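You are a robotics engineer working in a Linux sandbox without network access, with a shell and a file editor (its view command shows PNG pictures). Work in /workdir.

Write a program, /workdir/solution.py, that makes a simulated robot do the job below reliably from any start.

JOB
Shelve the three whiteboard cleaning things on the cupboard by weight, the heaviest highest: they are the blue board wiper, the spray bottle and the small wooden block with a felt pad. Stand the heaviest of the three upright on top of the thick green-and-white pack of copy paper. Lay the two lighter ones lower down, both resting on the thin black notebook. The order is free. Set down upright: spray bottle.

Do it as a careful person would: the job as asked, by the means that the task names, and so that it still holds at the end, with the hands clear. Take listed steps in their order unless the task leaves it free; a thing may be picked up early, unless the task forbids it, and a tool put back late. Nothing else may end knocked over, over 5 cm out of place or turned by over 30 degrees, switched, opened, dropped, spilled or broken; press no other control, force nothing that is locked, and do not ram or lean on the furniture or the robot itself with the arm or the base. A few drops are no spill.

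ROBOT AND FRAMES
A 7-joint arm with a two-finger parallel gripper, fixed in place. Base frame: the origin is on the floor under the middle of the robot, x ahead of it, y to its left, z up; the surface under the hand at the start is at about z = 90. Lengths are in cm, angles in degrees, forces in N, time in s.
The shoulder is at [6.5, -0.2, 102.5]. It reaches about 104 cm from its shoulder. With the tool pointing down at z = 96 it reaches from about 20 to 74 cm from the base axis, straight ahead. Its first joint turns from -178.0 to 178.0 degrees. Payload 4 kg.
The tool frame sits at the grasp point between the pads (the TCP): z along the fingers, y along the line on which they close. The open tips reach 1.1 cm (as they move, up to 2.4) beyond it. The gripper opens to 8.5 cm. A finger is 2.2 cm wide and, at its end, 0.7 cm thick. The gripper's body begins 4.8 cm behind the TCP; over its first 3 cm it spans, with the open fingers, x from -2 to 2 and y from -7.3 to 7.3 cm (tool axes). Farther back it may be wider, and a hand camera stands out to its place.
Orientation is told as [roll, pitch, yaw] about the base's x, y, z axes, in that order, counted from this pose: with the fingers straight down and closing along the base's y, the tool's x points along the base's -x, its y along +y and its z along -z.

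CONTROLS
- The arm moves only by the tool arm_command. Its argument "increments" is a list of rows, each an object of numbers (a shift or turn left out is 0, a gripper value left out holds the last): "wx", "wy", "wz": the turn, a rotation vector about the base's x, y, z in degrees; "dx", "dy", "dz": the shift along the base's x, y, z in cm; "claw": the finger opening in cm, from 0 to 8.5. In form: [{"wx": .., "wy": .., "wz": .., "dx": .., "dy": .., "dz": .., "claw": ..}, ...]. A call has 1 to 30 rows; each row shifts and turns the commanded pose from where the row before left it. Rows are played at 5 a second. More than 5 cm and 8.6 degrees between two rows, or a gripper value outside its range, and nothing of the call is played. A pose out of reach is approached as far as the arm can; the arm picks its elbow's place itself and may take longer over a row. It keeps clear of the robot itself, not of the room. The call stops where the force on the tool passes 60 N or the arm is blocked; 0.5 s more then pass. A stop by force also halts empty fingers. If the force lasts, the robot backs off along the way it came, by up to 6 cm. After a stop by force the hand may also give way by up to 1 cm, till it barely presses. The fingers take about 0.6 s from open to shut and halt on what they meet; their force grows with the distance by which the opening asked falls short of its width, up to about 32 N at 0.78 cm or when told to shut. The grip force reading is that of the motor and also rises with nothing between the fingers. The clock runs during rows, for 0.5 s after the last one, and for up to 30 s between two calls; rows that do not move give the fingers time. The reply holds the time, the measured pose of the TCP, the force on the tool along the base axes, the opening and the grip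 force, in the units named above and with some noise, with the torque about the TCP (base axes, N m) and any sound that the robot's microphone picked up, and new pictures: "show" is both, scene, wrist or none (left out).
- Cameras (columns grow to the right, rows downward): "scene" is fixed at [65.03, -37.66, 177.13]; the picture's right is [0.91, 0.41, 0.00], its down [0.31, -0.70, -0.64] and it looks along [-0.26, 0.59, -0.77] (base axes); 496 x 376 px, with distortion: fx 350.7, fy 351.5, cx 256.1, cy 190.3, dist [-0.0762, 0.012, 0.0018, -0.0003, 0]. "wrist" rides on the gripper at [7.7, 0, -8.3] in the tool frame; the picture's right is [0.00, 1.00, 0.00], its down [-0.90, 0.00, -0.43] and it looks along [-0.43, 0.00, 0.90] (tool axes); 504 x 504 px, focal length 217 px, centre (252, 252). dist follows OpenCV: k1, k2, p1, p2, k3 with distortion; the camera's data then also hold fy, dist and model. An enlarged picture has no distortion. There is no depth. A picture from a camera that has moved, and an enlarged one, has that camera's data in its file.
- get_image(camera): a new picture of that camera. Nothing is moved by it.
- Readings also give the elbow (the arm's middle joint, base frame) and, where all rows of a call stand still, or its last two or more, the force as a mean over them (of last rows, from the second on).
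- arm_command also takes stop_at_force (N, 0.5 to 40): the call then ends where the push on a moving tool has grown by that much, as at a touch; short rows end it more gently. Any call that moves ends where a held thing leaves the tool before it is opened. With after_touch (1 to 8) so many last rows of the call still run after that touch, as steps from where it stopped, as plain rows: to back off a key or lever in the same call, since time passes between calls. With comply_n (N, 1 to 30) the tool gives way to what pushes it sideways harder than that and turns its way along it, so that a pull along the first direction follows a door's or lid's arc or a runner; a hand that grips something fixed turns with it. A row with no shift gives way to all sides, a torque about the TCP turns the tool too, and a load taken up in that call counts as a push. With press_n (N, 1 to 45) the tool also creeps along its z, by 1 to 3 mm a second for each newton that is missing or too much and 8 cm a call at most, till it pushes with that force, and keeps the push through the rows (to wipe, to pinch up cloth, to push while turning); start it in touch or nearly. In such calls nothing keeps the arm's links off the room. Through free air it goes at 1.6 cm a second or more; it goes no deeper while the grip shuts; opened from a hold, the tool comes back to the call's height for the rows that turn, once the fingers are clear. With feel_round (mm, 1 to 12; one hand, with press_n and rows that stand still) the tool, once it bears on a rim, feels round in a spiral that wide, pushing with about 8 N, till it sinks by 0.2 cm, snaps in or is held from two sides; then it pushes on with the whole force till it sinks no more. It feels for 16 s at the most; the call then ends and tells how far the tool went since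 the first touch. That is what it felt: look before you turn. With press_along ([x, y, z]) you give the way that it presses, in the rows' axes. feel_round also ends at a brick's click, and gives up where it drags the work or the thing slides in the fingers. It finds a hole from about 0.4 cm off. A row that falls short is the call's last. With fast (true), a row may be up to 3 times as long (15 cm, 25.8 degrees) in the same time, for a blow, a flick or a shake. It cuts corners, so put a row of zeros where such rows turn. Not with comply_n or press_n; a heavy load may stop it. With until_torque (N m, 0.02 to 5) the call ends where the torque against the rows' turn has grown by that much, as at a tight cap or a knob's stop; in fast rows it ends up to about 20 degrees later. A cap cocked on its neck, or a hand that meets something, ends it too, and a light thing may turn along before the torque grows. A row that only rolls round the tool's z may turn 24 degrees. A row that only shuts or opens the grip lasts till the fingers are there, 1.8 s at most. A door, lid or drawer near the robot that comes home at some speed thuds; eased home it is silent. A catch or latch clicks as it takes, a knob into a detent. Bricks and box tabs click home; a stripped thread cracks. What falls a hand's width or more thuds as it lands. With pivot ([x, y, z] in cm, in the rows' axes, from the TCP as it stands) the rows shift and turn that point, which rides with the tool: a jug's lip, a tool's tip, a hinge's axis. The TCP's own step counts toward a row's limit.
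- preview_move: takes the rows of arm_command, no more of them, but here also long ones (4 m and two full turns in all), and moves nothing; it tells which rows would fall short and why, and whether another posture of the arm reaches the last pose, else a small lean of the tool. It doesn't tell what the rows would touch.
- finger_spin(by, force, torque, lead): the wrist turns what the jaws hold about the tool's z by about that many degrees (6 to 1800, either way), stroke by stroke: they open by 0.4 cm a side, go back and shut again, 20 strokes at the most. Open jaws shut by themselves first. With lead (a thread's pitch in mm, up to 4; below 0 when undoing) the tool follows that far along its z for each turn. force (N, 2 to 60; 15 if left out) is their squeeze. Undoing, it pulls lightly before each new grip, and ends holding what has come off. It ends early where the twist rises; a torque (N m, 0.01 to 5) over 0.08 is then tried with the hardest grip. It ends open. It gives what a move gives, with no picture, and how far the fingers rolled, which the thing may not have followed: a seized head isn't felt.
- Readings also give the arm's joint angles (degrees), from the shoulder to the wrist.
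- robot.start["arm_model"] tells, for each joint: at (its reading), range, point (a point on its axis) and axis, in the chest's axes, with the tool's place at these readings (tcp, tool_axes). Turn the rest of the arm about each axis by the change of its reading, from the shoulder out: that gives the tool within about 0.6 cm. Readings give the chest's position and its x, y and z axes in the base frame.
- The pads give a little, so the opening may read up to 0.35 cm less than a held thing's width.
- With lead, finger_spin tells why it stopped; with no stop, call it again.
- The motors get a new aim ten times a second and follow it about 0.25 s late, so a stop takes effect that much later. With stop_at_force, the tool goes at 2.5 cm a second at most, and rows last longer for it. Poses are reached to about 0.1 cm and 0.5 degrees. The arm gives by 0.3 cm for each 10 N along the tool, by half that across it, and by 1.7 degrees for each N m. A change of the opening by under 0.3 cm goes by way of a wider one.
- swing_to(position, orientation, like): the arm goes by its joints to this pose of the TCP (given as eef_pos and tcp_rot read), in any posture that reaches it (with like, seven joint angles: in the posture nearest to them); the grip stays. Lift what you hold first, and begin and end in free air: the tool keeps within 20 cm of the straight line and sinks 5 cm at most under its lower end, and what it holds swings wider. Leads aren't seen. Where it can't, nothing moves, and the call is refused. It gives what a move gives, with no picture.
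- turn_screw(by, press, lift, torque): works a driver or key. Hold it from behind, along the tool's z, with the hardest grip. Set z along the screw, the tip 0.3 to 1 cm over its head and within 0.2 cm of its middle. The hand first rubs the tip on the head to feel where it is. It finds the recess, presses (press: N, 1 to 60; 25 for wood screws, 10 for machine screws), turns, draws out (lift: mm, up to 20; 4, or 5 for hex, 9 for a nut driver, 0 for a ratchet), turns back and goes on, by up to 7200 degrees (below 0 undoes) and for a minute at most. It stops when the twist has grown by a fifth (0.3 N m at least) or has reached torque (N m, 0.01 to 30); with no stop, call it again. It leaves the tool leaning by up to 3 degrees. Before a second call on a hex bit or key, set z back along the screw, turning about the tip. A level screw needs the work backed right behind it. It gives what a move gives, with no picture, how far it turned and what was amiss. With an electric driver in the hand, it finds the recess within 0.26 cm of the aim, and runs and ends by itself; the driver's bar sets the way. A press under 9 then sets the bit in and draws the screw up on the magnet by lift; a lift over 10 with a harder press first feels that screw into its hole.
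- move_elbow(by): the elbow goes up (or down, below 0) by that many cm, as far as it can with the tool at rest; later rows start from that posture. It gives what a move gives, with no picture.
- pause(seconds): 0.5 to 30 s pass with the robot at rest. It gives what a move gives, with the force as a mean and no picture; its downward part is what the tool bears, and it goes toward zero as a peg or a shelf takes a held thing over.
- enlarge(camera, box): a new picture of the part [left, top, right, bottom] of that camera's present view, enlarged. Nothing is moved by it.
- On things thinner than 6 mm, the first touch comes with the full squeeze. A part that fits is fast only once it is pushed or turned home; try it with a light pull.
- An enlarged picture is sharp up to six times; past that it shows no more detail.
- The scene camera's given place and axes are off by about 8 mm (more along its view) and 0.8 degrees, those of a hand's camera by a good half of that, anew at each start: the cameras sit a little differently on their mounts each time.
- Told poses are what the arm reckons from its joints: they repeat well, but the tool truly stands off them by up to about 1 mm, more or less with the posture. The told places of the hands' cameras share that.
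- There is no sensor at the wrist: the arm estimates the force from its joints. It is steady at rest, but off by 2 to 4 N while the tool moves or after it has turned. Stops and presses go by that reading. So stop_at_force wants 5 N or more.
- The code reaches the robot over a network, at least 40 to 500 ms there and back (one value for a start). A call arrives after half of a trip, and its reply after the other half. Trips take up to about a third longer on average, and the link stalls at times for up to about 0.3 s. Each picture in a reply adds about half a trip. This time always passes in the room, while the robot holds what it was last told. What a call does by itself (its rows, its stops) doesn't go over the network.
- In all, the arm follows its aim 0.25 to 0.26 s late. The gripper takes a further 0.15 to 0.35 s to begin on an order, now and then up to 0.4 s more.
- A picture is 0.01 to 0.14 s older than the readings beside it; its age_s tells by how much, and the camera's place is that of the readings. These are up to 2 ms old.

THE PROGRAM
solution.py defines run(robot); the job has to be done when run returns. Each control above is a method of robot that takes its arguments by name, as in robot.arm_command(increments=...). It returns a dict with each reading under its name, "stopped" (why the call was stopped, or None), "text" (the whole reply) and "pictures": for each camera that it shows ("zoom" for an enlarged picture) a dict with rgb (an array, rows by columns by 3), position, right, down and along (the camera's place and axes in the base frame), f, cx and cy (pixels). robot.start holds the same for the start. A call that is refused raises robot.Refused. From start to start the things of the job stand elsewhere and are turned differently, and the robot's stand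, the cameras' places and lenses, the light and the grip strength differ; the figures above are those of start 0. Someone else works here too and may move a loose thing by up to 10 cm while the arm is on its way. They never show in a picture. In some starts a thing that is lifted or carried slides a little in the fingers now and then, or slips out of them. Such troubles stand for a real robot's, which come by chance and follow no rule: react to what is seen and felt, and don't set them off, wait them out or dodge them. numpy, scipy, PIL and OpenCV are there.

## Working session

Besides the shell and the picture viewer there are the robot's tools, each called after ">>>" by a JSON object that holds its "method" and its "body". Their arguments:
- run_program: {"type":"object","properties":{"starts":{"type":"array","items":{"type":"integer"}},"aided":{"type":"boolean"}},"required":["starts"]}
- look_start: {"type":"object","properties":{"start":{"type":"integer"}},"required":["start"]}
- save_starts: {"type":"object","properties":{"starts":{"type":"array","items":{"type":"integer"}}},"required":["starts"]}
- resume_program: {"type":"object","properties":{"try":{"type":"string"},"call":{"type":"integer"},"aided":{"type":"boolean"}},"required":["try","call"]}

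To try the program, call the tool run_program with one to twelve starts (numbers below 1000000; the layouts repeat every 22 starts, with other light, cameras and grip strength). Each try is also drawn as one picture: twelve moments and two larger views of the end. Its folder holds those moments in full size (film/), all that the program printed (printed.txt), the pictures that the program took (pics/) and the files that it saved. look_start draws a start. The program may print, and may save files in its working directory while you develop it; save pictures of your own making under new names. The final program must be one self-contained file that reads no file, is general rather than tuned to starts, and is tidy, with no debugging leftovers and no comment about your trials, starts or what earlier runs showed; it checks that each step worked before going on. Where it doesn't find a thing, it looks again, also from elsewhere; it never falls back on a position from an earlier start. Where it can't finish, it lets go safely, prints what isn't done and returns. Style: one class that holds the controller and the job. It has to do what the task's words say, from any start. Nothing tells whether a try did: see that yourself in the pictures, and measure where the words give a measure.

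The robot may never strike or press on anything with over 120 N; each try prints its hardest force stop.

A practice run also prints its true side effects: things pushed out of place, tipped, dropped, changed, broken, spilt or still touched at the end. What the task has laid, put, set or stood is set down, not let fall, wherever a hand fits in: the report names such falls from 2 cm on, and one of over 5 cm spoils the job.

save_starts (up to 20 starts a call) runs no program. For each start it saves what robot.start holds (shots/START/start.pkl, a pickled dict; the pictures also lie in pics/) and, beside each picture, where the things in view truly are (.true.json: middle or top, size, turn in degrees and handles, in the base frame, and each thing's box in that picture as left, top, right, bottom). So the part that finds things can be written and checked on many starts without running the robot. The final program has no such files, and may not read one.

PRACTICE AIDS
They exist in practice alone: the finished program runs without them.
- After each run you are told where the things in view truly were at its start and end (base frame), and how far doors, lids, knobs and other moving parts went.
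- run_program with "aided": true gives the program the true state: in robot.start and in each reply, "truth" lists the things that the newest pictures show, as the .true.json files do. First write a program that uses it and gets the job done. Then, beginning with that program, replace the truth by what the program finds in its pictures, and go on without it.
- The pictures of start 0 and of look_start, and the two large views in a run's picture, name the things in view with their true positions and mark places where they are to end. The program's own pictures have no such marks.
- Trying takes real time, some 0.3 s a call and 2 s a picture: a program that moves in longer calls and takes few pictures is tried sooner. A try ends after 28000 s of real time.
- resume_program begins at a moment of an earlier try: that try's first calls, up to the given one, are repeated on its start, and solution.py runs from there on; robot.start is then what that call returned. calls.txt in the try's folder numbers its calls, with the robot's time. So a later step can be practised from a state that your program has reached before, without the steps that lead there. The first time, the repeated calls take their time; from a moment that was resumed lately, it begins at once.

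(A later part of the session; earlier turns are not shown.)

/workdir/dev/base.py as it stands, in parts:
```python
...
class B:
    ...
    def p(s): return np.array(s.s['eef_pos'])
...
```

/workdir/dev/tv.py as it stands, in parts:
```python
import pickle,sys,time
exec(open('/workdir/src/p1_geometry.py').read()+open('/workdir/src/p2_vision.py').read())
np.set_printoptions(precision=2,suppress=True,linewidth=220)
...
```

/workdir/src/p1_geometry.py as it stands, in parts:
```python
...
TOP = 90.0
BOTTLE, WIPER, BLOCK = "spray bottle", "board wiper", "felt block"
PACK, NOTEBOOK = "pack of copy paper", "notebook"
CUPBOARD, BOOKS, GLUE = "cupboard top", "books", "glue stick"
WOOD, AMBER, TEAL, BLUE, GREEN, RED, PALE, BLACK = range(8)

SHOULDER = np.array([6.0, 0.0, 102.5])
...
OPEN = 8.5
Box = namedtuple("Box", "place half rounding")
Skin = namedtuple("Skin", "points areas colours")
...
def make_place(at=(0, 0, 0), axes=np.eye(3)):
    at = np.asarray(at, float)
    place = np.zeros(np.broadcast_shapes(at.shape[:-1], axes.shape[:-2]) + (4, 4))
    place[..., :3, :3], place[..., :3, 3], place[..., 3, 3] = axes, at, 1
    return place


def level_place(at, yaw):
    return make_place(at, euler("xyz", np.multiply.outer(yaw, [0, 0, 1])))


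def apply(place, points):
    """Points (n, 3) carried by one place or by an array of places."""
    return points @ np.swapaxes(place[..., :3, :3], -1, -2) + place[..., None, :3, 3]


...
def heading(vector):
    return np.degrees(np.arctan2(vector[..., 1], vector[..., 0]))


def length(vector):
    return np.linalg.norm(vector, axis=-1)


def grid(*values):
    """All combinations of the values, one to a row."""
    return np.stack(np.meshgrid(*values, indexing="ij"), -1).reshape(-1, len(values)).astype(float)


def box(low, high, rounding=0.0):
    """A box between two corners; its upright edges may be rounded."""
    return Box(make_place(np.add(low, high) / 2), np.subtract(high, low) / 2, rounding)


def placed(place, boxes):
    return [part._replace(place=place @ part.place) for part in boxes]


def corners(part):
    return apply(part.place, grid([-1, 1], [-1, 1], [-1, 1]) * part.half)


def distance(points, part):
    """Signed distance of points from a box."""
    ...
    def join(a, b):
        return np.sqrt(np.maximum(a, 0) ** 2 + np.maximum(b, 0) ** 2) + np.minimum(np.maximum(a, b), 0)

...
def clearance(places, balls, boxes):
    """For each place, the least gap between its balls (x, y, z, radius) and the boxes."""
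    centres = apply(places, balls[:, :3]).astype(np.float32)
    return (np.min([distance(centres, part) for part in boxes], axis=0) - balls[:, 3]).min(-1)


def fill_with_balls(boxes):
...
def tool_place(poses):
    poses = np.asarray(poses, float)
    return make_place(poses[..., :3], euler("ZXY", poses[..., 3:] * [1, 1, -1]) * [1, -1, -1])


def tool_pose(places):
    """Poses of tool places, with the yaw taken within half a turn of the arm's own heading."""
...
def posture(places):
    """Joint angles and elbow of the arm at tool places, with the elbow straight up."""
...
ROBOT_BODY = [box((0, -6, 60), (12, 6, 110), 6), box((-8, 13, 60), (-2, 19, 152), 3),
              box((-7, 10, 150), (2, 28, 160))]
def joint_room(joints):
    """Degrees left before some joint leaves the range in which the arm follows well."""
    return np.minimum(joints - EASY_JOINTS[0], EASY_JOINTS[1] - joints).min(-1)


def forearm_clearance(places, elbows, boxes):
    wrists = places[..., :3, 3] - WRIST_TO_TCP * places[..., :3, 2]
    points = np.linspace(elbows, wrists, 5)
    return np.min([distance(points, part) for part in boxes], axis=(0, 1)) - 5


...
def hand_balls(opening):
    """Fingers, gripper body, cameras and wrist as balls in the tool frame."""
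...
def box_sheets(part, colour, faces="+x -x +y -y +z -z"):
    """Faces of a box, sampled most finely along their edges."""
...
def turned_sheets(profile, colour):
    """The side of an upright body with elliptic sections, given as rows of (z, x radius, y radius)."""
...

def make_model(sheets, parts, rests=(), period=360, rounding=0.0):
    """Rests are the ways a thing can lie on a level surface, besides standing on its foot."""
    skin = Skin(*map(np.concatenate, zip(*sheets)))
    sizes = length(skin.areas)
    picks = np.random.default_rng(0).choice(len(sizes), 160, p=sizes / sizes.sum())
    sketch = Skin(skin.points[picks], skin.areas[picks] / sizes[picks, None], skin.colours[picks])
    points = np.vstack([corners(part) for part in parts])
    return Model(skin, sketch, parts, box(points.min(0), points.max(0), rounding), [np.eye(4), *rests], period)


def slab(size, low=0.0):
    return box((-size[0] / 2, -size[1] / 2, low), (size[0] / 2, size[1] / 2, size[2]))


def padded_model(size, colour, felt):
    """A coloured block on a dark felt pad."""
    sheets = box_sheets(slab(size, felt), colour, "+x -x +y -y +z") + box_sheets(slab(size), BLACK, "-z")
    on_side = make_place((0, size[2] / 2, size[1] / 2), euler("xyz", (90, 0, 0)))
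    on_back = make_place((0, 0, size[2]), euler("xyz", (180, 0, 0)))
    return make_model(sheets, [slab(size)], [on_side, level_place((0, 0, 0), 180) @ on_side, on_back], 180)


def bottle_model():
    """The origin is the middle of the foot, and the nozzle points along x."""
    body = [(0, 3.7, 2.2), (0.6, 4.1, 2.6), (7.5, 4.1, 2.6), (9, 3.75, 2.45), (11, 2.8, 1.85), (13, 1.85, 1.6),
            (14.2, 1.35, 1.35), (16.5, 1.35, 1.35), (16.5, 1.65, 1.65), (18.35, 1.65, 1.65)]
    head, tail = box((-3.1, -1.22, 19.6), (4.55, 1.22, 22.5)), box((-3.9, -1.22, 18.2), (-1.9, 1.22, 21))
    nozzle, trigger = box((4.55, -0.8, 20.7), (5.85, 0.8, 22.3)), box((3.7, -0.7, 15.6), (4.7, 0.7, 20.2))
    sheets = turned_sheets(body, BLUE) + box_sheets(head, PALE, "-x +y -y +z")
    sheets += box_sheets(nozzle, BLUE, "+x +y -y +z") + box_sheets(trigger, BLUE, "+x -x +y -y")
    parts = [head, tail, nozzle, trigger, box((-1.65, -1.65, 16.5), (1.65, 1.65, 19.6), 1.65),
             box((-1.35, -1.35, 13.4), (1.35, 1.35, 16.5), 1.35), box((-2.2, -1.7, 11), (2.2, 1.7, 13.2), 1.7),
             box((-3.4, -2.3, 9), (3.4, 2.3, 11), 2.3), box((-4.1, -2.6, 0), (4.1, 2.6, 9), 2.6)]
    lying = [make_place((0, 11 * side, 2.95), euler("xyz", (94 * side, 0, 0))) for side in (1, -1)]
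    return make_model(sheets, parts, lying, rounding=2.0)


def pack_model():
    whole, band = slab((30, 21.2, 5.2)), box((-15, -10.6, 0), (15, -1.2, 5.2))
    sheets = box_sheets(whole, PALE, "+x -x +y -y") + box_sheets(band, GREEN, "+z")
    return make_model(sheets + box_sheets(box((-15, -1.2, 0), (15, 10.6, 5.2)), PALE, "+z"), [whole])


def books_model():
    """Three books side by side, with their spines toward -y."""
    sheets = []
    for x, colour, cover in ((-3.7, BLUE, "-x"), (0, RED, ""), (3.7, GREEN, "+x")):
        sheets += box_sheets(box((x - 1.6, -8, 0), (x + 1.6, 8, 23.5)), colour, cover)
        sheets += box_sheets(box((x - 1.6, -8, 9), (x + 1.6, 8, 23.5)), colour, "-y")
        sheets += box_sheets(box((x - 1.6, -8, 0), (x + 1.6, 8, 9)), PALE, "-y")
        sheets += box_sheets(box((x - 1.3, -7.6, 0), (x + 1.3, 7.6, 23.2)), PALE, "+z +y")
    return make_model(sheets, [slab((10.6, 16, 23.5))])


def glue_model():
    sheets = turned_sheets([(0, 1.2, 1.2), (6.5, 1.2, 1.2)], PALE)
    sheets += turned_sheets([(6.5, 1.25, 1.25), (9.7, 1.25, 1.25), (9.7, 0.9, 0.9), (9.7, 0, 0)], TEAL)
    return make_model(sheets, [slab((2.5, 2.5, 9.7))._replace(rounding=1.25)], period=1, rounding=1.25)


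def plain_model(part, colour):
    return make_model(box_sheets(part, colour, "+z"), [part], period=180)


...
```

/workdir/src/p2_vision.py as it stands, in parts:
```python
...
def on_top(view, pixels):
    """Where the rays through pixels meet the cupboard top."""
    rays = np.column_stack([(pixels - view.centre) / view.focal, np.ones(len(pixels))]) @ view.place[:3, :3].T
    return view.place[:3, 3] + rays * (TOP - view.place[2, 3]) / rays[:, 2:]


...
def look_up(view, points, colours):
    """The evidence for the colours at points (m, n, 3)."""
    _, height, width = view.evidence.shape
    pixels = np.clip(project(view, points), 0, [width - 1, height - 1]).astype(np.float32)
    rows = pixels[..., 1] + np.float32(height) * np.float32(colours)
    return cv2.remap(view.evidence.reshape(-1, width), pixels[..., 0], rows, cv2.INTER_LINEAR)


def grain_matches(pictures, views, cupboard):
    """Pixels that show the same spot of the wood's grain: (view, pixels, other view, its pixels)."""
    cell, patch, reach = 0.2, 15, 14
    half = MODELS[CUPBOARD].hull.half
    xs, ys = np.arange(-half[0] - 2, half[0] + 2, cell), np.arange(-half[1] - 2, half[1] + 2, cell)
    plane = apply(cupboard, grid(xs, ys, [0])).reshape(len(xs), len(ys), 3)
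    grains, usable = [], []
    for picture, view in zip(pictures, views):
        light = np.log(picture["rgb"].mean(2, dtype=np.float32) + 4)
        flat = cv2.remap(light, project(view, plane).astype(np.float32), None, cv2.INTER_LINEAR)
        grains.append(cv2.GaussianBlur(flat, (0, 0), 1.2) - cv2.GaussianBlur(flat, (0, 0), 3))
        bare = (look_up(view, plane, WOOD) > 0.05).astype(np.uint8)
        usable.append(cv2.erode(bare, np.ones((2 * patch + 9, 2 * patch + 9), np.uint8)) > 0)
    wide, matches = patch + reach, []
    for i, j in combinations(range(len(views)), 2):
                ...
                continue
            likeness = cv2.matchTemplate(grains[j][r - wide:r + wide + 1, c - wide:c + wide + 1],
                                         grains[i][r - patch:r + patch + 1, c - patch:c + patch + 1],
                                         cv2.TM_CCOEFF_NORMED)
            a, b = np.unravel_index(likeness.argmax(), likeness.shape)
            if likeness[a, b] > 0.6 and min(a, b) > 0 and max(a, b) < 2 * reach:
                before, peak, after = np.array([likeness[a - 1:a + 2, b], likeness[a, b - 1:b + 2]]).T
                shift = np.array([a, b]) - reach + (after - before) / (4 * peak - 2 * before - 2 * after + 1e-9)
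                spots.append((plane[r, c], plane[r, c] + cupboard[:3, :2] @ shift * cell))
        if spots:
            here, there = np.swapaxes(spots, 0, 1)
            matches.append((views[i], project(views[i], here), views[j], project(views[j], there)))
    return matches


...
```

View /workdir/my/a.png

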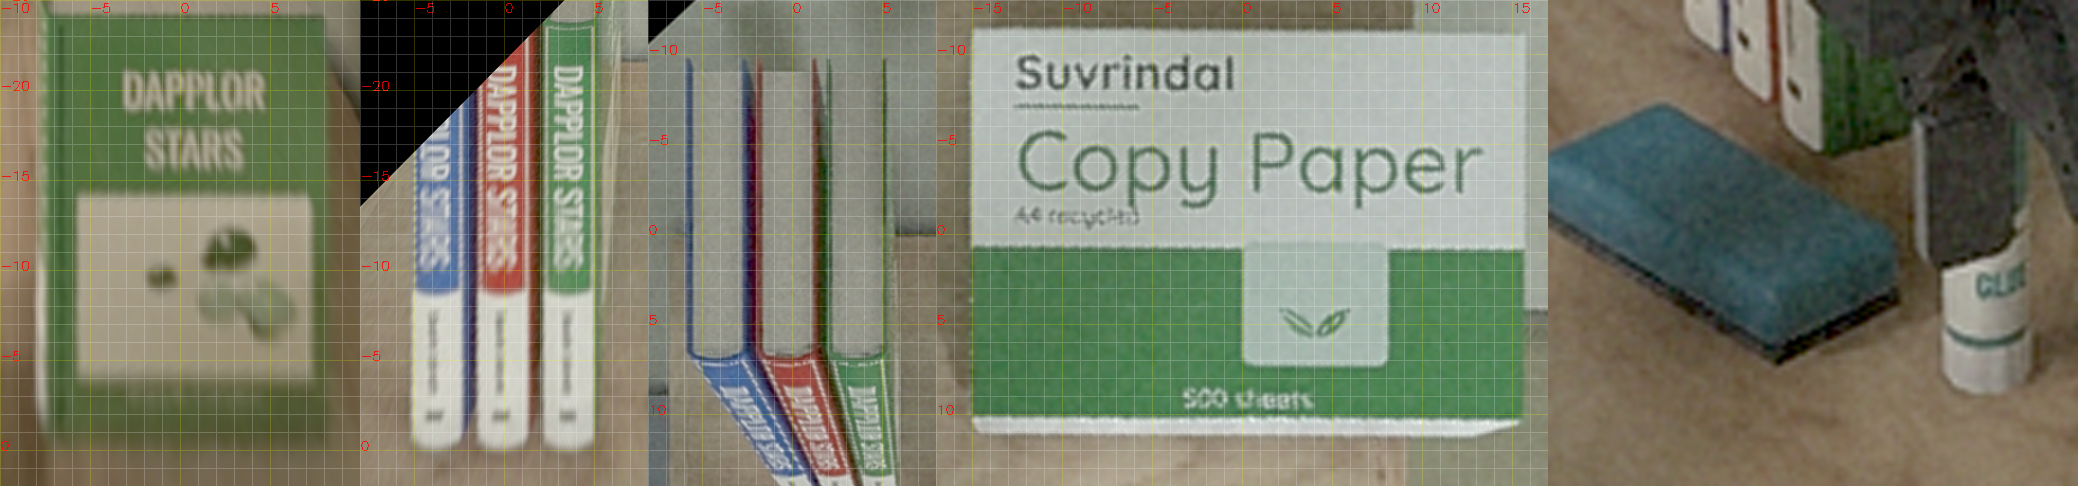

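```bash
cd /workdir; python3 - <<'EOF'
import re
s=open('src/p1_geometry.py').read()
s=s.replace('''CUPBOARD, BOOKS, GLUE = "cupboard top", "books", "glue stick"
''','''BOOKS, GLUE = "books", "glue stick"
SHELF = {BOTTLE: PACK, WIPER: NOTEBOOK, BLOCK: NOTEBOOK}
''')
s=s.replace('''def make_model(''','''def unprinted(sheets, printed):
    """The sheets without the cells inside a box that holds a label or picture."""
    return [Skin(*(values[distance(skin.points, printed) > 0] for values in skin)) for skin in sheets]


def make_model(''')
s=s.replace('''    sheets = turned_sheets(body, BLUE) + box_sheets(head, PALE, "-x +y -y +z")
''','''    sheets = unprinted(turned_sheets(body, BLUE), box((-3.4, -3, 1.2), (3.4, 3, 6.3)))
    sheets += box_sheets(head, PALE, "-x +y -y +z")
''')
s=s.replace('''    return make_model(sheets, [slab((10.6, 16, 23.5))])''','''    return make_model(unprinted(sheets, box((-6, -6.5, 3.3), (6, 6.5, 14.3))), [slab((10.6, 16, 23.5))])''')
s=s[:s.index('def plain_model')]+'''def notebook_model():
    whole = slab((21, 15.2, 1.3))
    return make_model(box_sheets(whole, BLACK, "+z"), [whole], period=180)


MODELS = {PACK: pack_model(), NOTEBOOK: notebook_model(), BOOKS: books_model(), BOTTLE: bottle_model(),
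          WIPER: padded_model((11.2, 5.2, 2.7), TEAL, 0.6), GLUE: glue_model(),
          BLOCK: padded_model((7.2, 4.7, 2.5), AMBER, 0.5)}


'''
open('src/p1_geometry.py','w').write(s)
s=open('src/p2_vision.py').read()
s=s.replace('''    half = MODELS[CUPBOARD].hull.half
    xs, ys = np.arange(-half[0] - 2, half[0] + 2, cell), np.arange(-half[1] - 2, half[1] + 2, cell)
    plane = apply(cupboard, grid(xs, ys, [0])).reshape(len(xs), len(ys), 3)
''','''    xs, ys = (np.arange(-half - 2, half + 2, cell) for half in cupboard.half[:2])
    plane = apply(cupboard.place, grid(xs, ys, cupboard.half[2:])).reshape(len(xs), len(ys), 3)
''').replace("cupboard[:3, :2] @ shift","cupboard.place[:3, :2] @ shift")
s=s.replace('''def grain_matches(''','''def discount_room(view, cupboard):
    """Walls and the robot's stand are pale or black too, so these colours count only before the cupboard."""
    _, height, width = view.evidence.shape
    spots = on_top(view, grid(range(height), range(width))[:, ::-1])
    beyond = (distance(spots, cupboard) > 0.5).reshape(height, width)
    for layer in (view.evidence[PALE], view.evidence[BLACK]):
        layer[beyond] = np.minimum(layer[beyond], 0.05)


def find_cupboard(views):
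    """The cupboard as a box with y toward the wall behind it, or None."""
    axis = np.arange(-110, 110, 0.5)
    plane = grid(axis, axis, [TOP]).reshape(len(axis), len(axis), 3)
    wood = sum(look_up(view, plane, WOOD) > 0.1 for view in views) >= min(2, len(views))
    wood = cv2.morphologyEx(wood.astype(np.uint8), cv2.MORPH_OPEN, np.ones((4, 4), np.uint8))
    count, labels, stats, _ = cv2.connectedComponentsWithStats(cv2.dilate(wood, np.ones((31, 31), np.uint8)))
    if count < 2:
        return None
    spots = plane[(labels == 1 + stats[1:, cv2.CC_STAT_AREA].argmax()) & (wood > 0)]
    centre, size, yaw = cv2.minAreaRect(spots[:, :2].astype(np.float32))
    place = level_place((*centre, TOP / 2), yaw + (90 if size[1] > size[0] else 0))
    if place[:2, 1] @ place[:2, 3] < 0:
        place = place @ level_place((0, 0, 0), 180)
    return Box(place, np.array([max(size), min(size), TOP]) / 2, 0.0)


def grain_matches(''')
open('src/p2_vision.py','w').write(s)
EOF
cat > src/p3_plan.py <<'EOF'
# ---------------------------------------------------------------------------------------- planning

STAND_OFF, LIFT, ROOMY = 10.0, 3.5, 3.0
UP = np.array([0, 0, 1.0, 0, 0, 0])

Grip = namedtuple("Grip", "pose opening width score")
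Load = namedtuple("Load", "name seat width")


def backed_off(poses, by):
    """The poses drawn back along their fingers."""
    poses = np.array(poses, float)
    poses[..., :3] -= by * tool_place(poses)[..., :3, 2]
    return poses


def way_in(poses):
    """Tool places on the straight way in to each pose, and on the lift above it."""
    steps = [backed_off(poses, by) for by in (0, 1.5, 3, 5, 7.5, STAND_OFF)]
    return tool_place(steps + [poses + LIFT / 2 * UP, poses + LIFT * UP])


def reach(places, obstacles):
    """Per column of places, the least room in the joints; negative where the forearm comes near something."""
    joints, elbows = posture(places)
    return np.minimum(joint_room(joints), 10 * (forearm_clearance(places, elbows, obstacles) - 1.5)).min(0)


def upright(place):
    return place[2, 2] > 0.95


def slab_grips(name, place):
    """Ways to take a box across its narrower side: poses, its width, and how much each is liked."""
    hull = placed(place, [MODELS[name].hull])[0]
    vertical = np.abs(hull.place[2, :3]).argmax()
    across, along = sorted(set(range(3)) - {vertical}, key=lambda axis: hull.half[axis])
    width, spare = 2 * hull.half[across], hull.half[along] - 1.7
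    shift, flip, roll, tilt = grid(np.linspace(-spare, spare, 7), [0, 180], [0, -5, 5, -10, 10, -15, 15],
                                   [0, -10, 10, -20, 20, -30, 30, 45]).T
    poses = np.column_stack([hull.place[:3, 3] + np.outer(shift, hull.place[:3, along]),
                             heading(hull.place[:3, along]) + flip, roll, tilt])
    poses = backed_off(poses, 1.0)
    balls = hand_balls(width)
    lowest = (apply(tool_place(poses), balls[:, :3])[..., 2] - balls[:, 3]).min(1)
    poses[:, 2] += hull.place[2, 3] - hull.half[vertical] + 0.4 - lowest
    return poses, np.full(len(poses), width), -0.09 * np.abs(roll) - 0.012 * np.abs(tilt - 5) - 0.1 * shift ** 2


def bottle_grips(place):
    """Ways to take the bottle, by the flats of its head or by the neck under its collar, never by the trigger."""
    yaw, tilt = grid([0, 180], [-20, -10, 0, 10, 20, 30, 40, 50, 60, 70]).T
    height = np.maximum(18.8 + 2.35 * np.cos(np.radians(tilt)) + 1.1 * np.sin(np.radians(np.abs(tilt))), 20.9)
    head = np.column_stack([0 * yaw, 0 * yaw, height, yaw, 0 * yaw, tilt])
    yaw, tilt = grid(range(0, 360, 10), [60, 70, 80, 90]).T
    neck = np.column_stack([0 * yaw, 0 * yaw, 16.25 - 1.1 / np.sin(np.radians(tilt)), yaw, 0 * yaw, tilt])
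    neck = np.vstack([backed_off(neck, 0.4), backed_off(neck, 1.0)])
    poses = tool_pose(place @ tool_place(np.vstack([head, neck])))
    counts = [len(head), len(neck) // 2, len(neck) // 2]
    return poses, np.repeat([2.4, 2.7, 2.7], counts), np.repeat([0, -0.3, -0.5], counts)


def rank_grips(name, place, obstacles):
    """The grips on a thing that the arm reaches with the hand clear of all else, best first."""
    poses, widths, liking = bottle_grips(place) if name == BOTTLE else slab_grips(name, place)
    poses = tool_pose(tool_place(poses))
    room = reach(way_in(poses), obstacles)
    parts, grips = placed(place, MODELS[name].parts), []
    for width in np.unique(widths[room > 0]):
        some = (room > 0) & (widths == width)
        way, plays = way_in(poses[some]), np.array([0.55, 0.8, 1.1, 1.6, 2.4])
        openings = np.minimum(width + 2 * plays, OPEN)
        around = np.array([clearance(way, hand_balls(opening), obstacles).min(0) for opening in openings])
        own = np.array([clearance(way[:6], hand_balls(opening), parts).min(0) for opening in openings])
        if name == BOTTLE:
            own = np.minimum(own, 2 * clearance(way[0], hand_balls(width), parts[2:4]))
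        scores = (2 * np.sqrt(np.clip(around, 0, ROOMY)) + 1.5 * np.sqrt(np.clip(own, 0, 1.6)) + 0.01 * plays[:, None]
                  + np.minimum(room[some], 15) / 15 + liking[some])
        scores[(around < 0.3) | (own < 0.35)] = -np.inf
        grips += [Grip(pose, openings[best], width, score)
                  for pose, best, score in zip(poses[some], scores.argmax(0), scores.max(0)) if score > -np.inf]
    return sorted(grips, key=lambda grip: -grip.score)


def inset(places, name, shelf, shelf_place):
    """How far inside the shelf's edges a thing lies at each of the places."""
    foot = corners(MODELS[name].parts[-1])
    local = apply(np.linalg.inv(shelf_place) @ places, foot)[..., :2]
    return (MODELS[shelf].hull.half[:2] - np.abs(local)).min((-1, -2))


def shelf_spots(name, rest, shelf_place, leave_room):
    """Places for a thing on its shelf, and how much each is liked."""
    shelf = SHELF[name]
    half = MODELS[shelf].hull.half
    if name == BOTTLE:
        spots = grid(np.arange(-10, 11, 2.5), np.arange(-6, 7, 2), [2 * half[2]], range(0, 360, 15))
    else:
        spots = grid(np.arange(-6, 6.5, 1), np.arange(-4, 4.5, 1), [2 * half[2]], range(0, 360, 15))
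    places = shelf_place @ level_place(spots[:, :3], spots[:, 3]) @ rest
    inside = inset(places, name, shelf, shelf_place)
    if name == BOTTLE:
        liking = 0.4 * np.minimum(inside - 5, 0) - 0.05 * length(spots[:, :2])
    else:
        liking = 1.2 * np.minimum(inside - 2, 0) + 0.1 * np.minimum(inside - 4, 0)
    if leave_room:
        along = apply(np.linalg.inv(shelf_place) @ places, corners(MODELS[name].hull))[..., 0]
        liking += 0.6 * np.minimum(np.maximum(along.min(1), -along.max(1)) - 2.3, 0)
    usable = inside > (2 if name == BOTTLE else 0.5)
    return places[usable], liking[usable]


def best_release(load, spots, liking, obstacles, start):
    """The best pose and opening for setting the load down at one of the spots, or None; scores are at most 0."""
    poses = tool_pose(spots @ np.linalg.inv(load.seat))
    room = reach(way_in(poses)[[0, 5, 7]], obstacles)
    twist = poses[:, 3] - heading(poses[:, :3] - SHOULDER) - start[3] + heading(start[:3] - SHOULDER)
    scores = liking + np.minimum(room - 15, 0) / 12 - 0.003 * np.abs(twist)
    order = [index for index in np.argsort(-scores) if room[index] > 0]
    best = None
    for first in range(0, len(order), 80):
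        some = order[first:first + 80]
        if best and best.score >= scores[some[0]]:
            break
        own = clearance(spots[some], fill_with_balls(MODELS[load.name].parts), obstacles)
        around = clearance(way_in(poses[some]), hand_balls(min(load.width + 2, OPEN)), obstacles).min(0)
        gap = np.minimum(own, around)
        total = np.where(gap > 0.5, scores[some] + 0.6 * np.minimum(gap - ROOMY, 0), -np.inf)
        if total.max() > (best.score if best else -np.inf):
            best = Grip(poses[some][total.argmax()], min(load.width + 2, OPEN), load.width, total.max())
    return best


def strides(poses):
    """The lengths of the steps between poses, with turning counted as travel of the hand."""
    steps = np.diff(poses, axis=-2)
    return np.hypot(length(steps[..., :3]), 0.15 * length(steps[..., 3:]))


def plan_route(start, goal, opening, load, obstacles, cupboard):
    """Waypoints from start to goal that keep the hand and its load clear and in reach, or None.

    A load is kept low and over the cupboard, and is taken round tall things rather than over them.
    """
    balls = hand_balls(opening)
    if load:
        carried = fill_with_balls(placed(load.seat, MODELS[load.name].parts))
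        balls = np.vstack([balls, carried])
    tall = [part._replace(half=part.half + [0, 0, 99]) for part in obstacles if part.half[2] > 4]
    everything = obstacles + [cupboard]
    end_gaps = clearance(tool_place([start, goal]), balls, everything)
    least_room = min(reach(tool_place([[start], [goal]]), obstacles)[0] - 1, 0)

    def judge(routes, samples):
        """The cost of each route, and whether it may be driven."""
        legs = np.linspace(routes[:, :-1], routes[:, 1:], samples, endpoint=False, axis=2)
        poses = np.concatenate([legs.reshape(len(routes), -1, 6), routes[:, -1:]], axis=1)
        steps, places = strides(poses), tool_place(poses[:, 1:])
        gone = np.cumsum(steps, axis=1)
        gaps = clearance(places, balls, everything)
        wanted, needed = (np.minimum(np.minimum(end_gaps[0] + rate * gone, end_gaps[1] + rate * (gone[:, -1:] - gone)),
                                     most) for rate, most in ((0.4, ROOMY), (0.05, 1.5)))
        room = reach(places[None], obstacles)
        wound = (np.abs(np.diff(posture(places)[0], axis=1)) > 120).any((1, 2))
        toll = 1 + 3 * np.maximum(wanted - gaps, 0) + 60 * np.maximum(needed - gaps, 0)
        toll += 0.1 * np.maximum(8 - room, 0) + 6 * np.maximum(least_room + 1 - room, 0)
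        if load:
            middle = apply(places, carried[:, :3].mean(0)[None])[..., 0, :]
            edge = distance(middle, cupboard._replace(half=cupboard.half + [0, 0, 99]))
            over = np.min([distance(middle, part) for part in tall], axis=0)
            toll += 0.25 * (middle[..., 2] - TOP) + 1.5 * np.maximum(edge + 8, 0) + 2 * np.maximum(7 - over, 0)
        fit = (gaps > needed - 0.25).all(1) & (room > least_room).all(1) & ~wound
        return (toll * steps).sum(1) + 1e4 * wound, fit, (wanted - gaps).max(1)

    direct = np.array([start, goal])
    _, fit, squeeze = judge(direct[None], 80)
    if fit[0] and squeeze[0] < 0.5 and (not load or strides(direct)[0] < 15):
        return direct
    rng = np.random.default_rng()
    spread = np.outer([0, 1, 1, 1, 0], [8, 8, 6, 25, 0, 0] if load else [8, 8, 8, 25, 3, 12])
    for _ in range(3):
        routes = np.linspace(start, goal, 5) + np.zeros((6, 1, 1))
        routes[2:, 1], routes[2:, 3] = start, goal
        for route, height in zip(routes[1:], (26, 0, 14, 20, 28)):
            route[1:4, 2] = np.maximum(route[1:4, 2], TOP + height)
        for size in (1.5, 1.2, 1, 0.8, 0.6, 0.5, 0.4, 0.3, 0.2, 0.15, 0.1):
            noise = size * spread * rng.normal(size=(42, 5, 6)) * (rng.random((42, 5, 1)) < 0.6)
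            routes = np.vstack([routes, np.repeat(routes, 7, axis=0) + noise])
            routes = routes[np.unique(judge(routes, 8)[0], return_index=True)[1][:6]]
        choices = [routes[0][[0, *kept, 4]] for count in range(4) for kept in combinations((1, 2, 3), count)]
        verdicts = [judge(route[None], 120 // (len(route) - 1)) for route in choices]
        costs = [cost[0] * (1 + 0.03 * len(route)) if fit[0] else np.inf
                 for route, (cost, fit, _) in zip(choices, verdicts)]
        if min(costs) < np.inf:
            return choices[np.argmin(costs)]
    return None


EOF
cat > dev/common.py <<'EOF'
import pickle,sys,time,json,glob
exec(''.join(open(f).read() for f in sorted(glob.glob('/workdir/src/p*.py'))))
np.set_printoptions(precision=2,suppress=True,linewidth=220)
def truth_places(things):
    out={}
    for t in things:
        n=t['name']; 
        if 'yaw' not in t: continue
        at=np.r_[t['centre'][:2],t['foot_top_z'][0]]
        if n=='alcohol spray bottle': out[BOTTLE]=level_place(at,t['yaw']+180)@make_place((-0.85,0,0))
        if n=='ream of paper': out[PACK]=level_place(at,t['yaw'])
        if n=='notebook': out[NOTEBOOK]=level_place(at,t['yaw']+90)
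        if n=='board wiper': out[WIPER]=level_place(at,t['yaw'])
        if n=='felt cleaning block': out[BLOCK]=level_place(at,t['yaw'])
        if n=='glue stick':
            out[GLUE]=g=level_place(at,t['yaw']); out[BOOKS]=g@level_place((9.0,18.3,0),-90)
    return out
def layout(s):
    T=truth_places(sum([json.load(open(f'/workdir/shots/{s%22}/pics/000_{c}.true.json'))['things'] for c in ('scene','wrist')],[]))
    return T,Box(T[GLUE]@level_place((6,-13,-45),-90),np.array([50.5,22.7,45]),0.)
def err(n,p,t):
    d=(p-t)[:3,3]; per=MODELS[n].period; a=(heading(p[:3,0])-heading(t[:3,0])+per/2)%per-per/2
    return np.r_[d[:2],a]
EOF
cat > dev/tp.py <<'EOF'
from common import *
for s in map(int,sys.argv[1:]) if len(sys.argv)>1 else range(22):
    W,cup=layout(s); wall=placed(cup.place,[box((-150,23.2,0),(150,40,150))])
    cur=np.array([35,35,127,50,0,22.])
    for n in SHELF:
        t0=time.time()
        ob=lambda *ex:ROBOT_BODY+wall+[placed(W[k],[MODELS[k].hull])[0] for k in W if k not in ex]
        G=rank_grips(n,W[n],ob(n)); spots=shelf_spots(n,np.eye(4),W[SHELF[n]],n==WIPER); best=None
        for g in G[:60]:
            if best and g.score<=best[0]: break
            load=Load(n,np.linalg.inv(tool_place(g.pose*[1,1,1,1,0,1]))@W[n],g.width)
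            r=best_release(load,*spots,ob(n,SHELF[n]),g.pose)
            if r and (not best or g.score+r.score>best[0]): best=(g.score+r.score,g,r,load)
        if not best: print(s,n,'NONE',len(G)); continue
        _,g,r,load=best; t1=time.time()
        a=plan_route(cur,backed_off(g.pose,STAND_OFF),g.opening,None,ob(),cup)
        b=plan_route(g.pose+LIFT*UP,r.pose+LIFT*UP,g.width,load,ob(n),cup)
        c=clearance(way_in(g.pose),hand_balls(g.opening),ob(n)).min()
        W[n]=tool_place(r.pose)@load.seat; cur=backed_off(r.pose,STAND_OFF)
        print(s,n[-5:],len(G),'w%.1f o%.1f'%(g.width,g.opening),g.pose[3:].round(),'clr %.1f room %.0f lean %.0f| rel %.1f in %.1f |'%(c,reach(way_in(g.pose),ob(n)),posture(way_in(g.pose))[0][:,1].min(),r.score,inset(W[n],n,SHELF[n],W[SHELF[n]])),None if a is None else len(a),None if b is None else (len(b),round(float(b[:,2].max()-g.pose[2]),1)),'t %.1f %.1f'%(t1-t0,time.time()-t1))
EOF
cd dev; python3 tp.py
```

```text
0 ottle 27 w2.7 o7.5 [102.   0.  60.] clr 5.5 room 17 lean 3| rel -0.0 in 6.3 | 2 (3, 8.7) t 0.1 0.8
0 wiper 391 w5.2 o8.5 [158.   0.  -0.] clr 3.5 room 27 lean 33| rel -0.4 in 2.0 | 3 (3, 12.0) t 1.1 0.9
0 block 737 w4.7 o8.5 [139.   0.  -0.] clr 4.1 room 28 lean 9| rel -0.3 in 2.9 | 2 (2, 4.8) t 5.8 0.5
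1 ottle 72 w2.4 o7.2 [73.  0. 30.] clr 9.5 room 38 lean 18| rel -0.0 in 5.7 | 2 (3, 9.1) t 0.2 0.7
1 wiper 488 w5.2 o8.5 [161.   0.  -0.] clr 5.3 room 15 lean 29| rel -0.3 in 2.0 | 2 (5, 12.0) t 1.0 0.5
1 block 36 w4.7 o7.9 [ 22.  15. -20.] clr 0.8 room 16 lean 47| rel -0.2 in 3.2 | 2 (4, 10.6) t 0.9 0.5
2 ottle 31 w2.4 o7.2 [ 7. -0. 50.] clr 4.1 room 25 lean 39| rel -0.0 in 6.0 | 2 (3, 8.7) t 0.1 0.8
2 wiper 339 w5.2 o8.5 [36.  0. -0.] clr 4.3 room 21 lean 23| rel -0.3 in 2.0 | 2 (3, 9.3) t 0.7 0.5
2 block 113 w4.7 o7.9 [-45.   0.  -0.] clr 1.7 room 25 lean 40| rel -0.3 in 2.9 | 3 (4, 8.3) t 0.7 0.9
3 ottle 3 w2.7 o5.9 [134.   0.  80.] clr 3.0 room 11 lean 59| rel -0.1 in 5.9 | 2 (2, 8.7) t 0.1 0.7
3 wiper 113 w5.2 o6.8 [48.  5. 10.] clr 0.9 room 38 lean 28| rel -0.3 in 2.0 | 3 (3, 4.8) t 1.1 0.9
3 block 646 w4.7 o8.5 [ 5.  0. 10.] clr 3.8 room 29 lean 10| rel -0.3 in 2.9 | 2 (3, 7.8) t 3.7 0.5
4 ottle 33 w2.4 o7.2 [119.  -0.  40.] clr 4.6 room 5 lean 38| rel -0.1 in 6.0 | 2 (3, 9.9) t 0.1 0.7
4 wiper 246 w5.2 o8.5 [227.   0.  -0.] clr 3.3 room 19 lean 15| rel -0.4 in 2.0 | 3 (3, 7.9) t 0.5 0.9
4 block 271 w4.7 o7.9 [48.  0. 10.] clr 2.8 room 14 lean -4| rel -0.3 in 2.9 | 2 (3, 4.8) t 1.0 0.4
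5 ottle 21 w2.7 o3.8 [128.   0.  80.] clr 3.5 room 16 lean 33| rel -0.0 in 5.7 | 2 (3, 8.7) t 0.1 0.7
5 wiper 156 w5.2 o8.5 [98.  0. 20.] clr 3.1 room 14 lean 7| rel -0.2 in 2.0 | 2 (4, 8.4) t 0.3 0.5
5 block 548 w4.7 o8.5 [111.   0.  -0.] clr 5.7 room 21 lean 4| rel -0.2 in 2.1 | 2 (3, 8.2) t 2.4 0.5
6 ottle 13 w2.7 o3.8 [90.  0. 70.] clr 2.9 room 18 lean 36| rel -0.0 in 5.7 | 3 (2, 8.7) t 0.2 1.2
6 wiper 371 w5.2 o8.5 [28.  0. 20.] clr 3.9 room 17 lean 8| rel -0.4 in 2.0 | 3 (3, 10.3) t 0.8 0.9
6 block 162 w4.7 o8.5 [35.  0. 20.] clr 3.1 room 9 lean -5| rel -0.5 in 2.2 | 2 (3, 4.8) t 1.4 0.5
7 ottle 38 w2.7 o7.5 [127.   0.  90.] clr 5.1 room 16 lean 51| rel -0.0 in 6.0 | 2 (2, 8.7) t 0.1 0.8
7 wiper 334 w5.2 o8.4 [201.   0.  -0.] clr 2.6 room 35 lean 27| rel -0.3 in 2.0 | 3 (4, 11.4) t 0.8 0.9
7 block 497 w4.7 o8.5 [23.  0. 10.] clr 4.3 room 15 lean 10| rel -0.3 in 2.9 | 2 (2, 4.8) t 3.0 0.5
8 ottle 32 w2.4 o7.2 [22.  0. 30.] clr 3.0 room 33 lean 18| rel -0.0 in 6.3 | 2 (3, 9.5) t 0.2 0.7
8 wiper 57 w5.2 o6.3 [-31.  10.  30.] clr 0.5 room 16 lean 40| rel -0.3 in 2.0 | 3 (4, 13.9) t 0.7 0.9
8 block 387 w4.7 o8.5 [41.  0. 10.] clr 2.9 room 24 lean 5| rel -0.3 in 2.9 | 3 (3, 6.1) t 1.0 0.7
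9 ottle 64 w2.4 o7.2 [33.  0. 40.] clr 3.9 room 35 lean 22| rel -0.0 in 5.9 | 2 (4, 8.7) t 0.1 0.5
9 wiper 64 w5.2 o6.3 [60.  5. 20.] clr 0.7 room 28 lean 29| rel -0.4 in 2.0 | 2 (3, 5.0) t 0.8 0.3
9 block 361 w4.7 o8.5 [42.  0. 10.] clr 3.2 room 26 lean 11| rel -0.3 in 2.9 | 2 (4, 7.9) t 0.9 0.3
10 ottle 22 w2.4 o5.6 [ 7.  0. 50.] clr 1.8 room 25 lean 36| rel -0.0 in 6.5 | 2 (4, 8.7) t 0.1 0.5
10 wiper 53 w5.2 o8.4 [45.  0. 45.] clr 1.8 room 10 lean 9| rel -0.4 in 2.0 | 2 (4, 16.0) t 0.5 0.3
10 block 754 w4.7 o8.5 [129.   0.  10.] clr 4.3 room 31 lean 12| rel -0.3 in 2.1 | 2 (3, 6.4) t 4.4 0.4
11 ottle 33 w2.4 o7.2 [45.  0. 20.] clr 3.3 room 26 lean 18| rel -0.1 in 6.5 | 2 (3, 9.3) t 0.1 0.6
11 wiper 110 w5.2 o8.5 [86.  0. 10.] clr 3.1 room 10 lean 12| rel -0.5 in 2.0 | 2 (4, 9.4) t 0.5 0.4
11 block 369 w4.7 o8.5 [73.  0. 10.] clr 4.0 room 21 lean 2| rel -0.3 in 2.9 | 2 (4, 8.7) t 3.1 0.4
12 ottle 72 w2.4 o7.2 [68.  0. 30.] clr 11.3 room 36 lean 18| rel -0.0 in 6.3 | 2 (3, 8.7) t 0.2 0.6
12 wiper 81 w5.2 o6.8 [57.  0. 20.] clr 0.4 room 22 lean 20| rel -0.4 in 2.0 | 2 (4, 5.1) t 1.1 0.5
12 block 261 w4.7 o8.5 [72.  0. 10.] clr 3.5 room 26 lean 6| rel -0.3 in 2.9 | 2 (4, 4.8) t 1.0 0.5
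13 ottle 11 w2.4 o7.2 [-5.  0. 40.] clr 4.3 room 28 lean 11| rel -0.0 in 5.9 | 2 (2, 8.7) t 0.1 0.7
13 wiper 323 w5.2 o8.5 [45.  0. -0.] clr 4.9 room 39 lean 20| rel -0.4 in 2.0 | 2 (3, 5.7) t 0.7 0.5
13 block 578 w4.7 o8.5 [-15.   0.  10.] clr 5.7 room 21 lean 3| rel -0.5 in 2.2 | 3 (4, 10.2) t 7.8 0.8
14 ottle 43 w2.4 o7.2 [48.  0. 30.] clr 8.3 room 25 lean 5| rel -0.0 in 6.3 | 2 (3, 9.6) t 0.2 0.7
14 wiper 382 w5.2 o8.5 [110.   0.  10.] clr 5.3 room 16 lean 5| rel -0.4 in 2.0 | 2 (4, 6.5) t 0.8 0.4
14 block 326 w4.7 o8.5 [45.  0. 10.] clr 2.9 room 17 lean -1| rel -0.3 in 2.3 | 2 (2, 4.8) t 1.3 0.5
15 ottle 26 w2.7 o7.5 [91.  0. 80.] clr 1.2 room 19 lean 36| rel -0.0 in 5.7 | 2 (4, 8.7) t 0.1 0.7
15 wiper 291 w5.2 o6.8 [134.  -5.  10.] clr 0.8 room 34 lean 22| rel -0.4 in 2.0 | 2 (4, 11.8) t 1.9 0.8
15 block 396 w4.7 o8.5 [93.  0. -0.] clr 4.9 room 23 lean 42| rel -0.3 in 2.9 | 2 (3, 9.1) t 1.7 0.4
16 ottle 53 w2.4 o7.2 [33.  0. 30.] clr 4.0 room 25 lean 30| rel -0.0 in 6.5 | 2 (3, 8.7) t 0.1 0.6
16 wiper 173 w5.2 o8.5 [92.  0. 20.] clr 3.8 room 14 lean 14| rel -0.4 in 2.0 | 2 (4, 15.2) t 0.4 0.4
16 block 508 w4.7 o7.9 [-34.   0.  10.] clr 3.0 room 34 lean 22| rel -0.3 in 2.1 | 3 (4, 9.1) t 2.1 0.8
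17 ottle 43 w2.7 o7.5 [92.  0. 70.] clr 3.1 room 27 lean 23| rel -0.0 in 6.3 | 2 (3, 9.0) t 0.2 0.9
17 wiper 579 w5.2 o8.5 [120.   0.  -0.] clr 4.7 room 31 lean 19| rel -0.4 in 2.0 | 2 (4, 9.1) t 2.0 0.6
17 block 298 w4.7 o8.5 [67.  0. 10.] clr 3.2 room 25 lean 6| rel -0.3 in 2.2 | 2 (3, 5.3) t 1.2 0.5
18 ottle 58 w2.4 o7.2 [12. -0. 30.] clr 3.9 room 36 lean 21| rel -0.0 in 7.0 | 2 (3, 8.7) t 0.3 0.9
18 wiper 203 w5.2 o8.5 [150.   0.  10.] clr 1.3 room 36 lean 16| rel -0.3 in 2.0 | 2 (5, 10.6) t 0.9 0.6
18 block 342 w4.7 o8.5 [ 19.   0. -10.] clr 3.3 room 22 lean 36| rel -0.3 in 2.1 | 2 (4, 8.5) t 1.2 0.4
19 ottle 17 w2.4 o5.6 [90.  0. 40.] clr 1.4 room 30 lean 29| rel -0.0 in 8.0 | 2 (4, 9.5) t 0.1 0.5
19 wiper 257 w5.2 o8.5 [99.  0. -0.] clr 4.2 room 19 lean 26| rel -0.2 in 2.0 | 2 (4, 5.3) t 0.4 0.4
19 block 183 w4.7 o7.9 [-69.   0.  10.] clr 1.4 room 8 lean 48| rel -0.4 in 2.9 | 3 (5, 6.4) t 1.0 0.7
20 ottle 13 w2.4 o7.2 [89.  0. 30.] clr 8.2 room 39 lean 21| rel -0.0 in 7.0 | 2 (3, 8.7) t 0.2 0.6
20 wiper 310 w5.2 o8.4 [134.   0.  10.] clr 2.8 room 24 lean 45| rel -0.3 in 2.0 | 3 (3, 10.5) t 0.6 0.8
20 block 385 w4.7 o8.5 [90.  0. -0.] clr 5.3 room 38 lean 21| rel -0.3 in 2.9 | 2 (4, 7.3) t 1.9 0.4
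21 ottle 52 w2.4 o7.2 [124.  -0.  30.] clr 7.9 room 24 lean 20| rel -0.0 in 6.0 | 2 (3, 8.7) t 0.3 0.6
21 wiper 146 w5.2 o8.5 [197.   5.  -0.] clr 3.4 room 20 lean 36| rel -0.2 in 2.0 | 3 (4, 8.7) t 0.4 0.8
21 block 607 w4.7 o8.5 [128.  -0.  10.] clr 3.1 room 22 lean 4| rel -0.3 in 2.9 | 2 (3, 4.8) t 3.0 0.4
```

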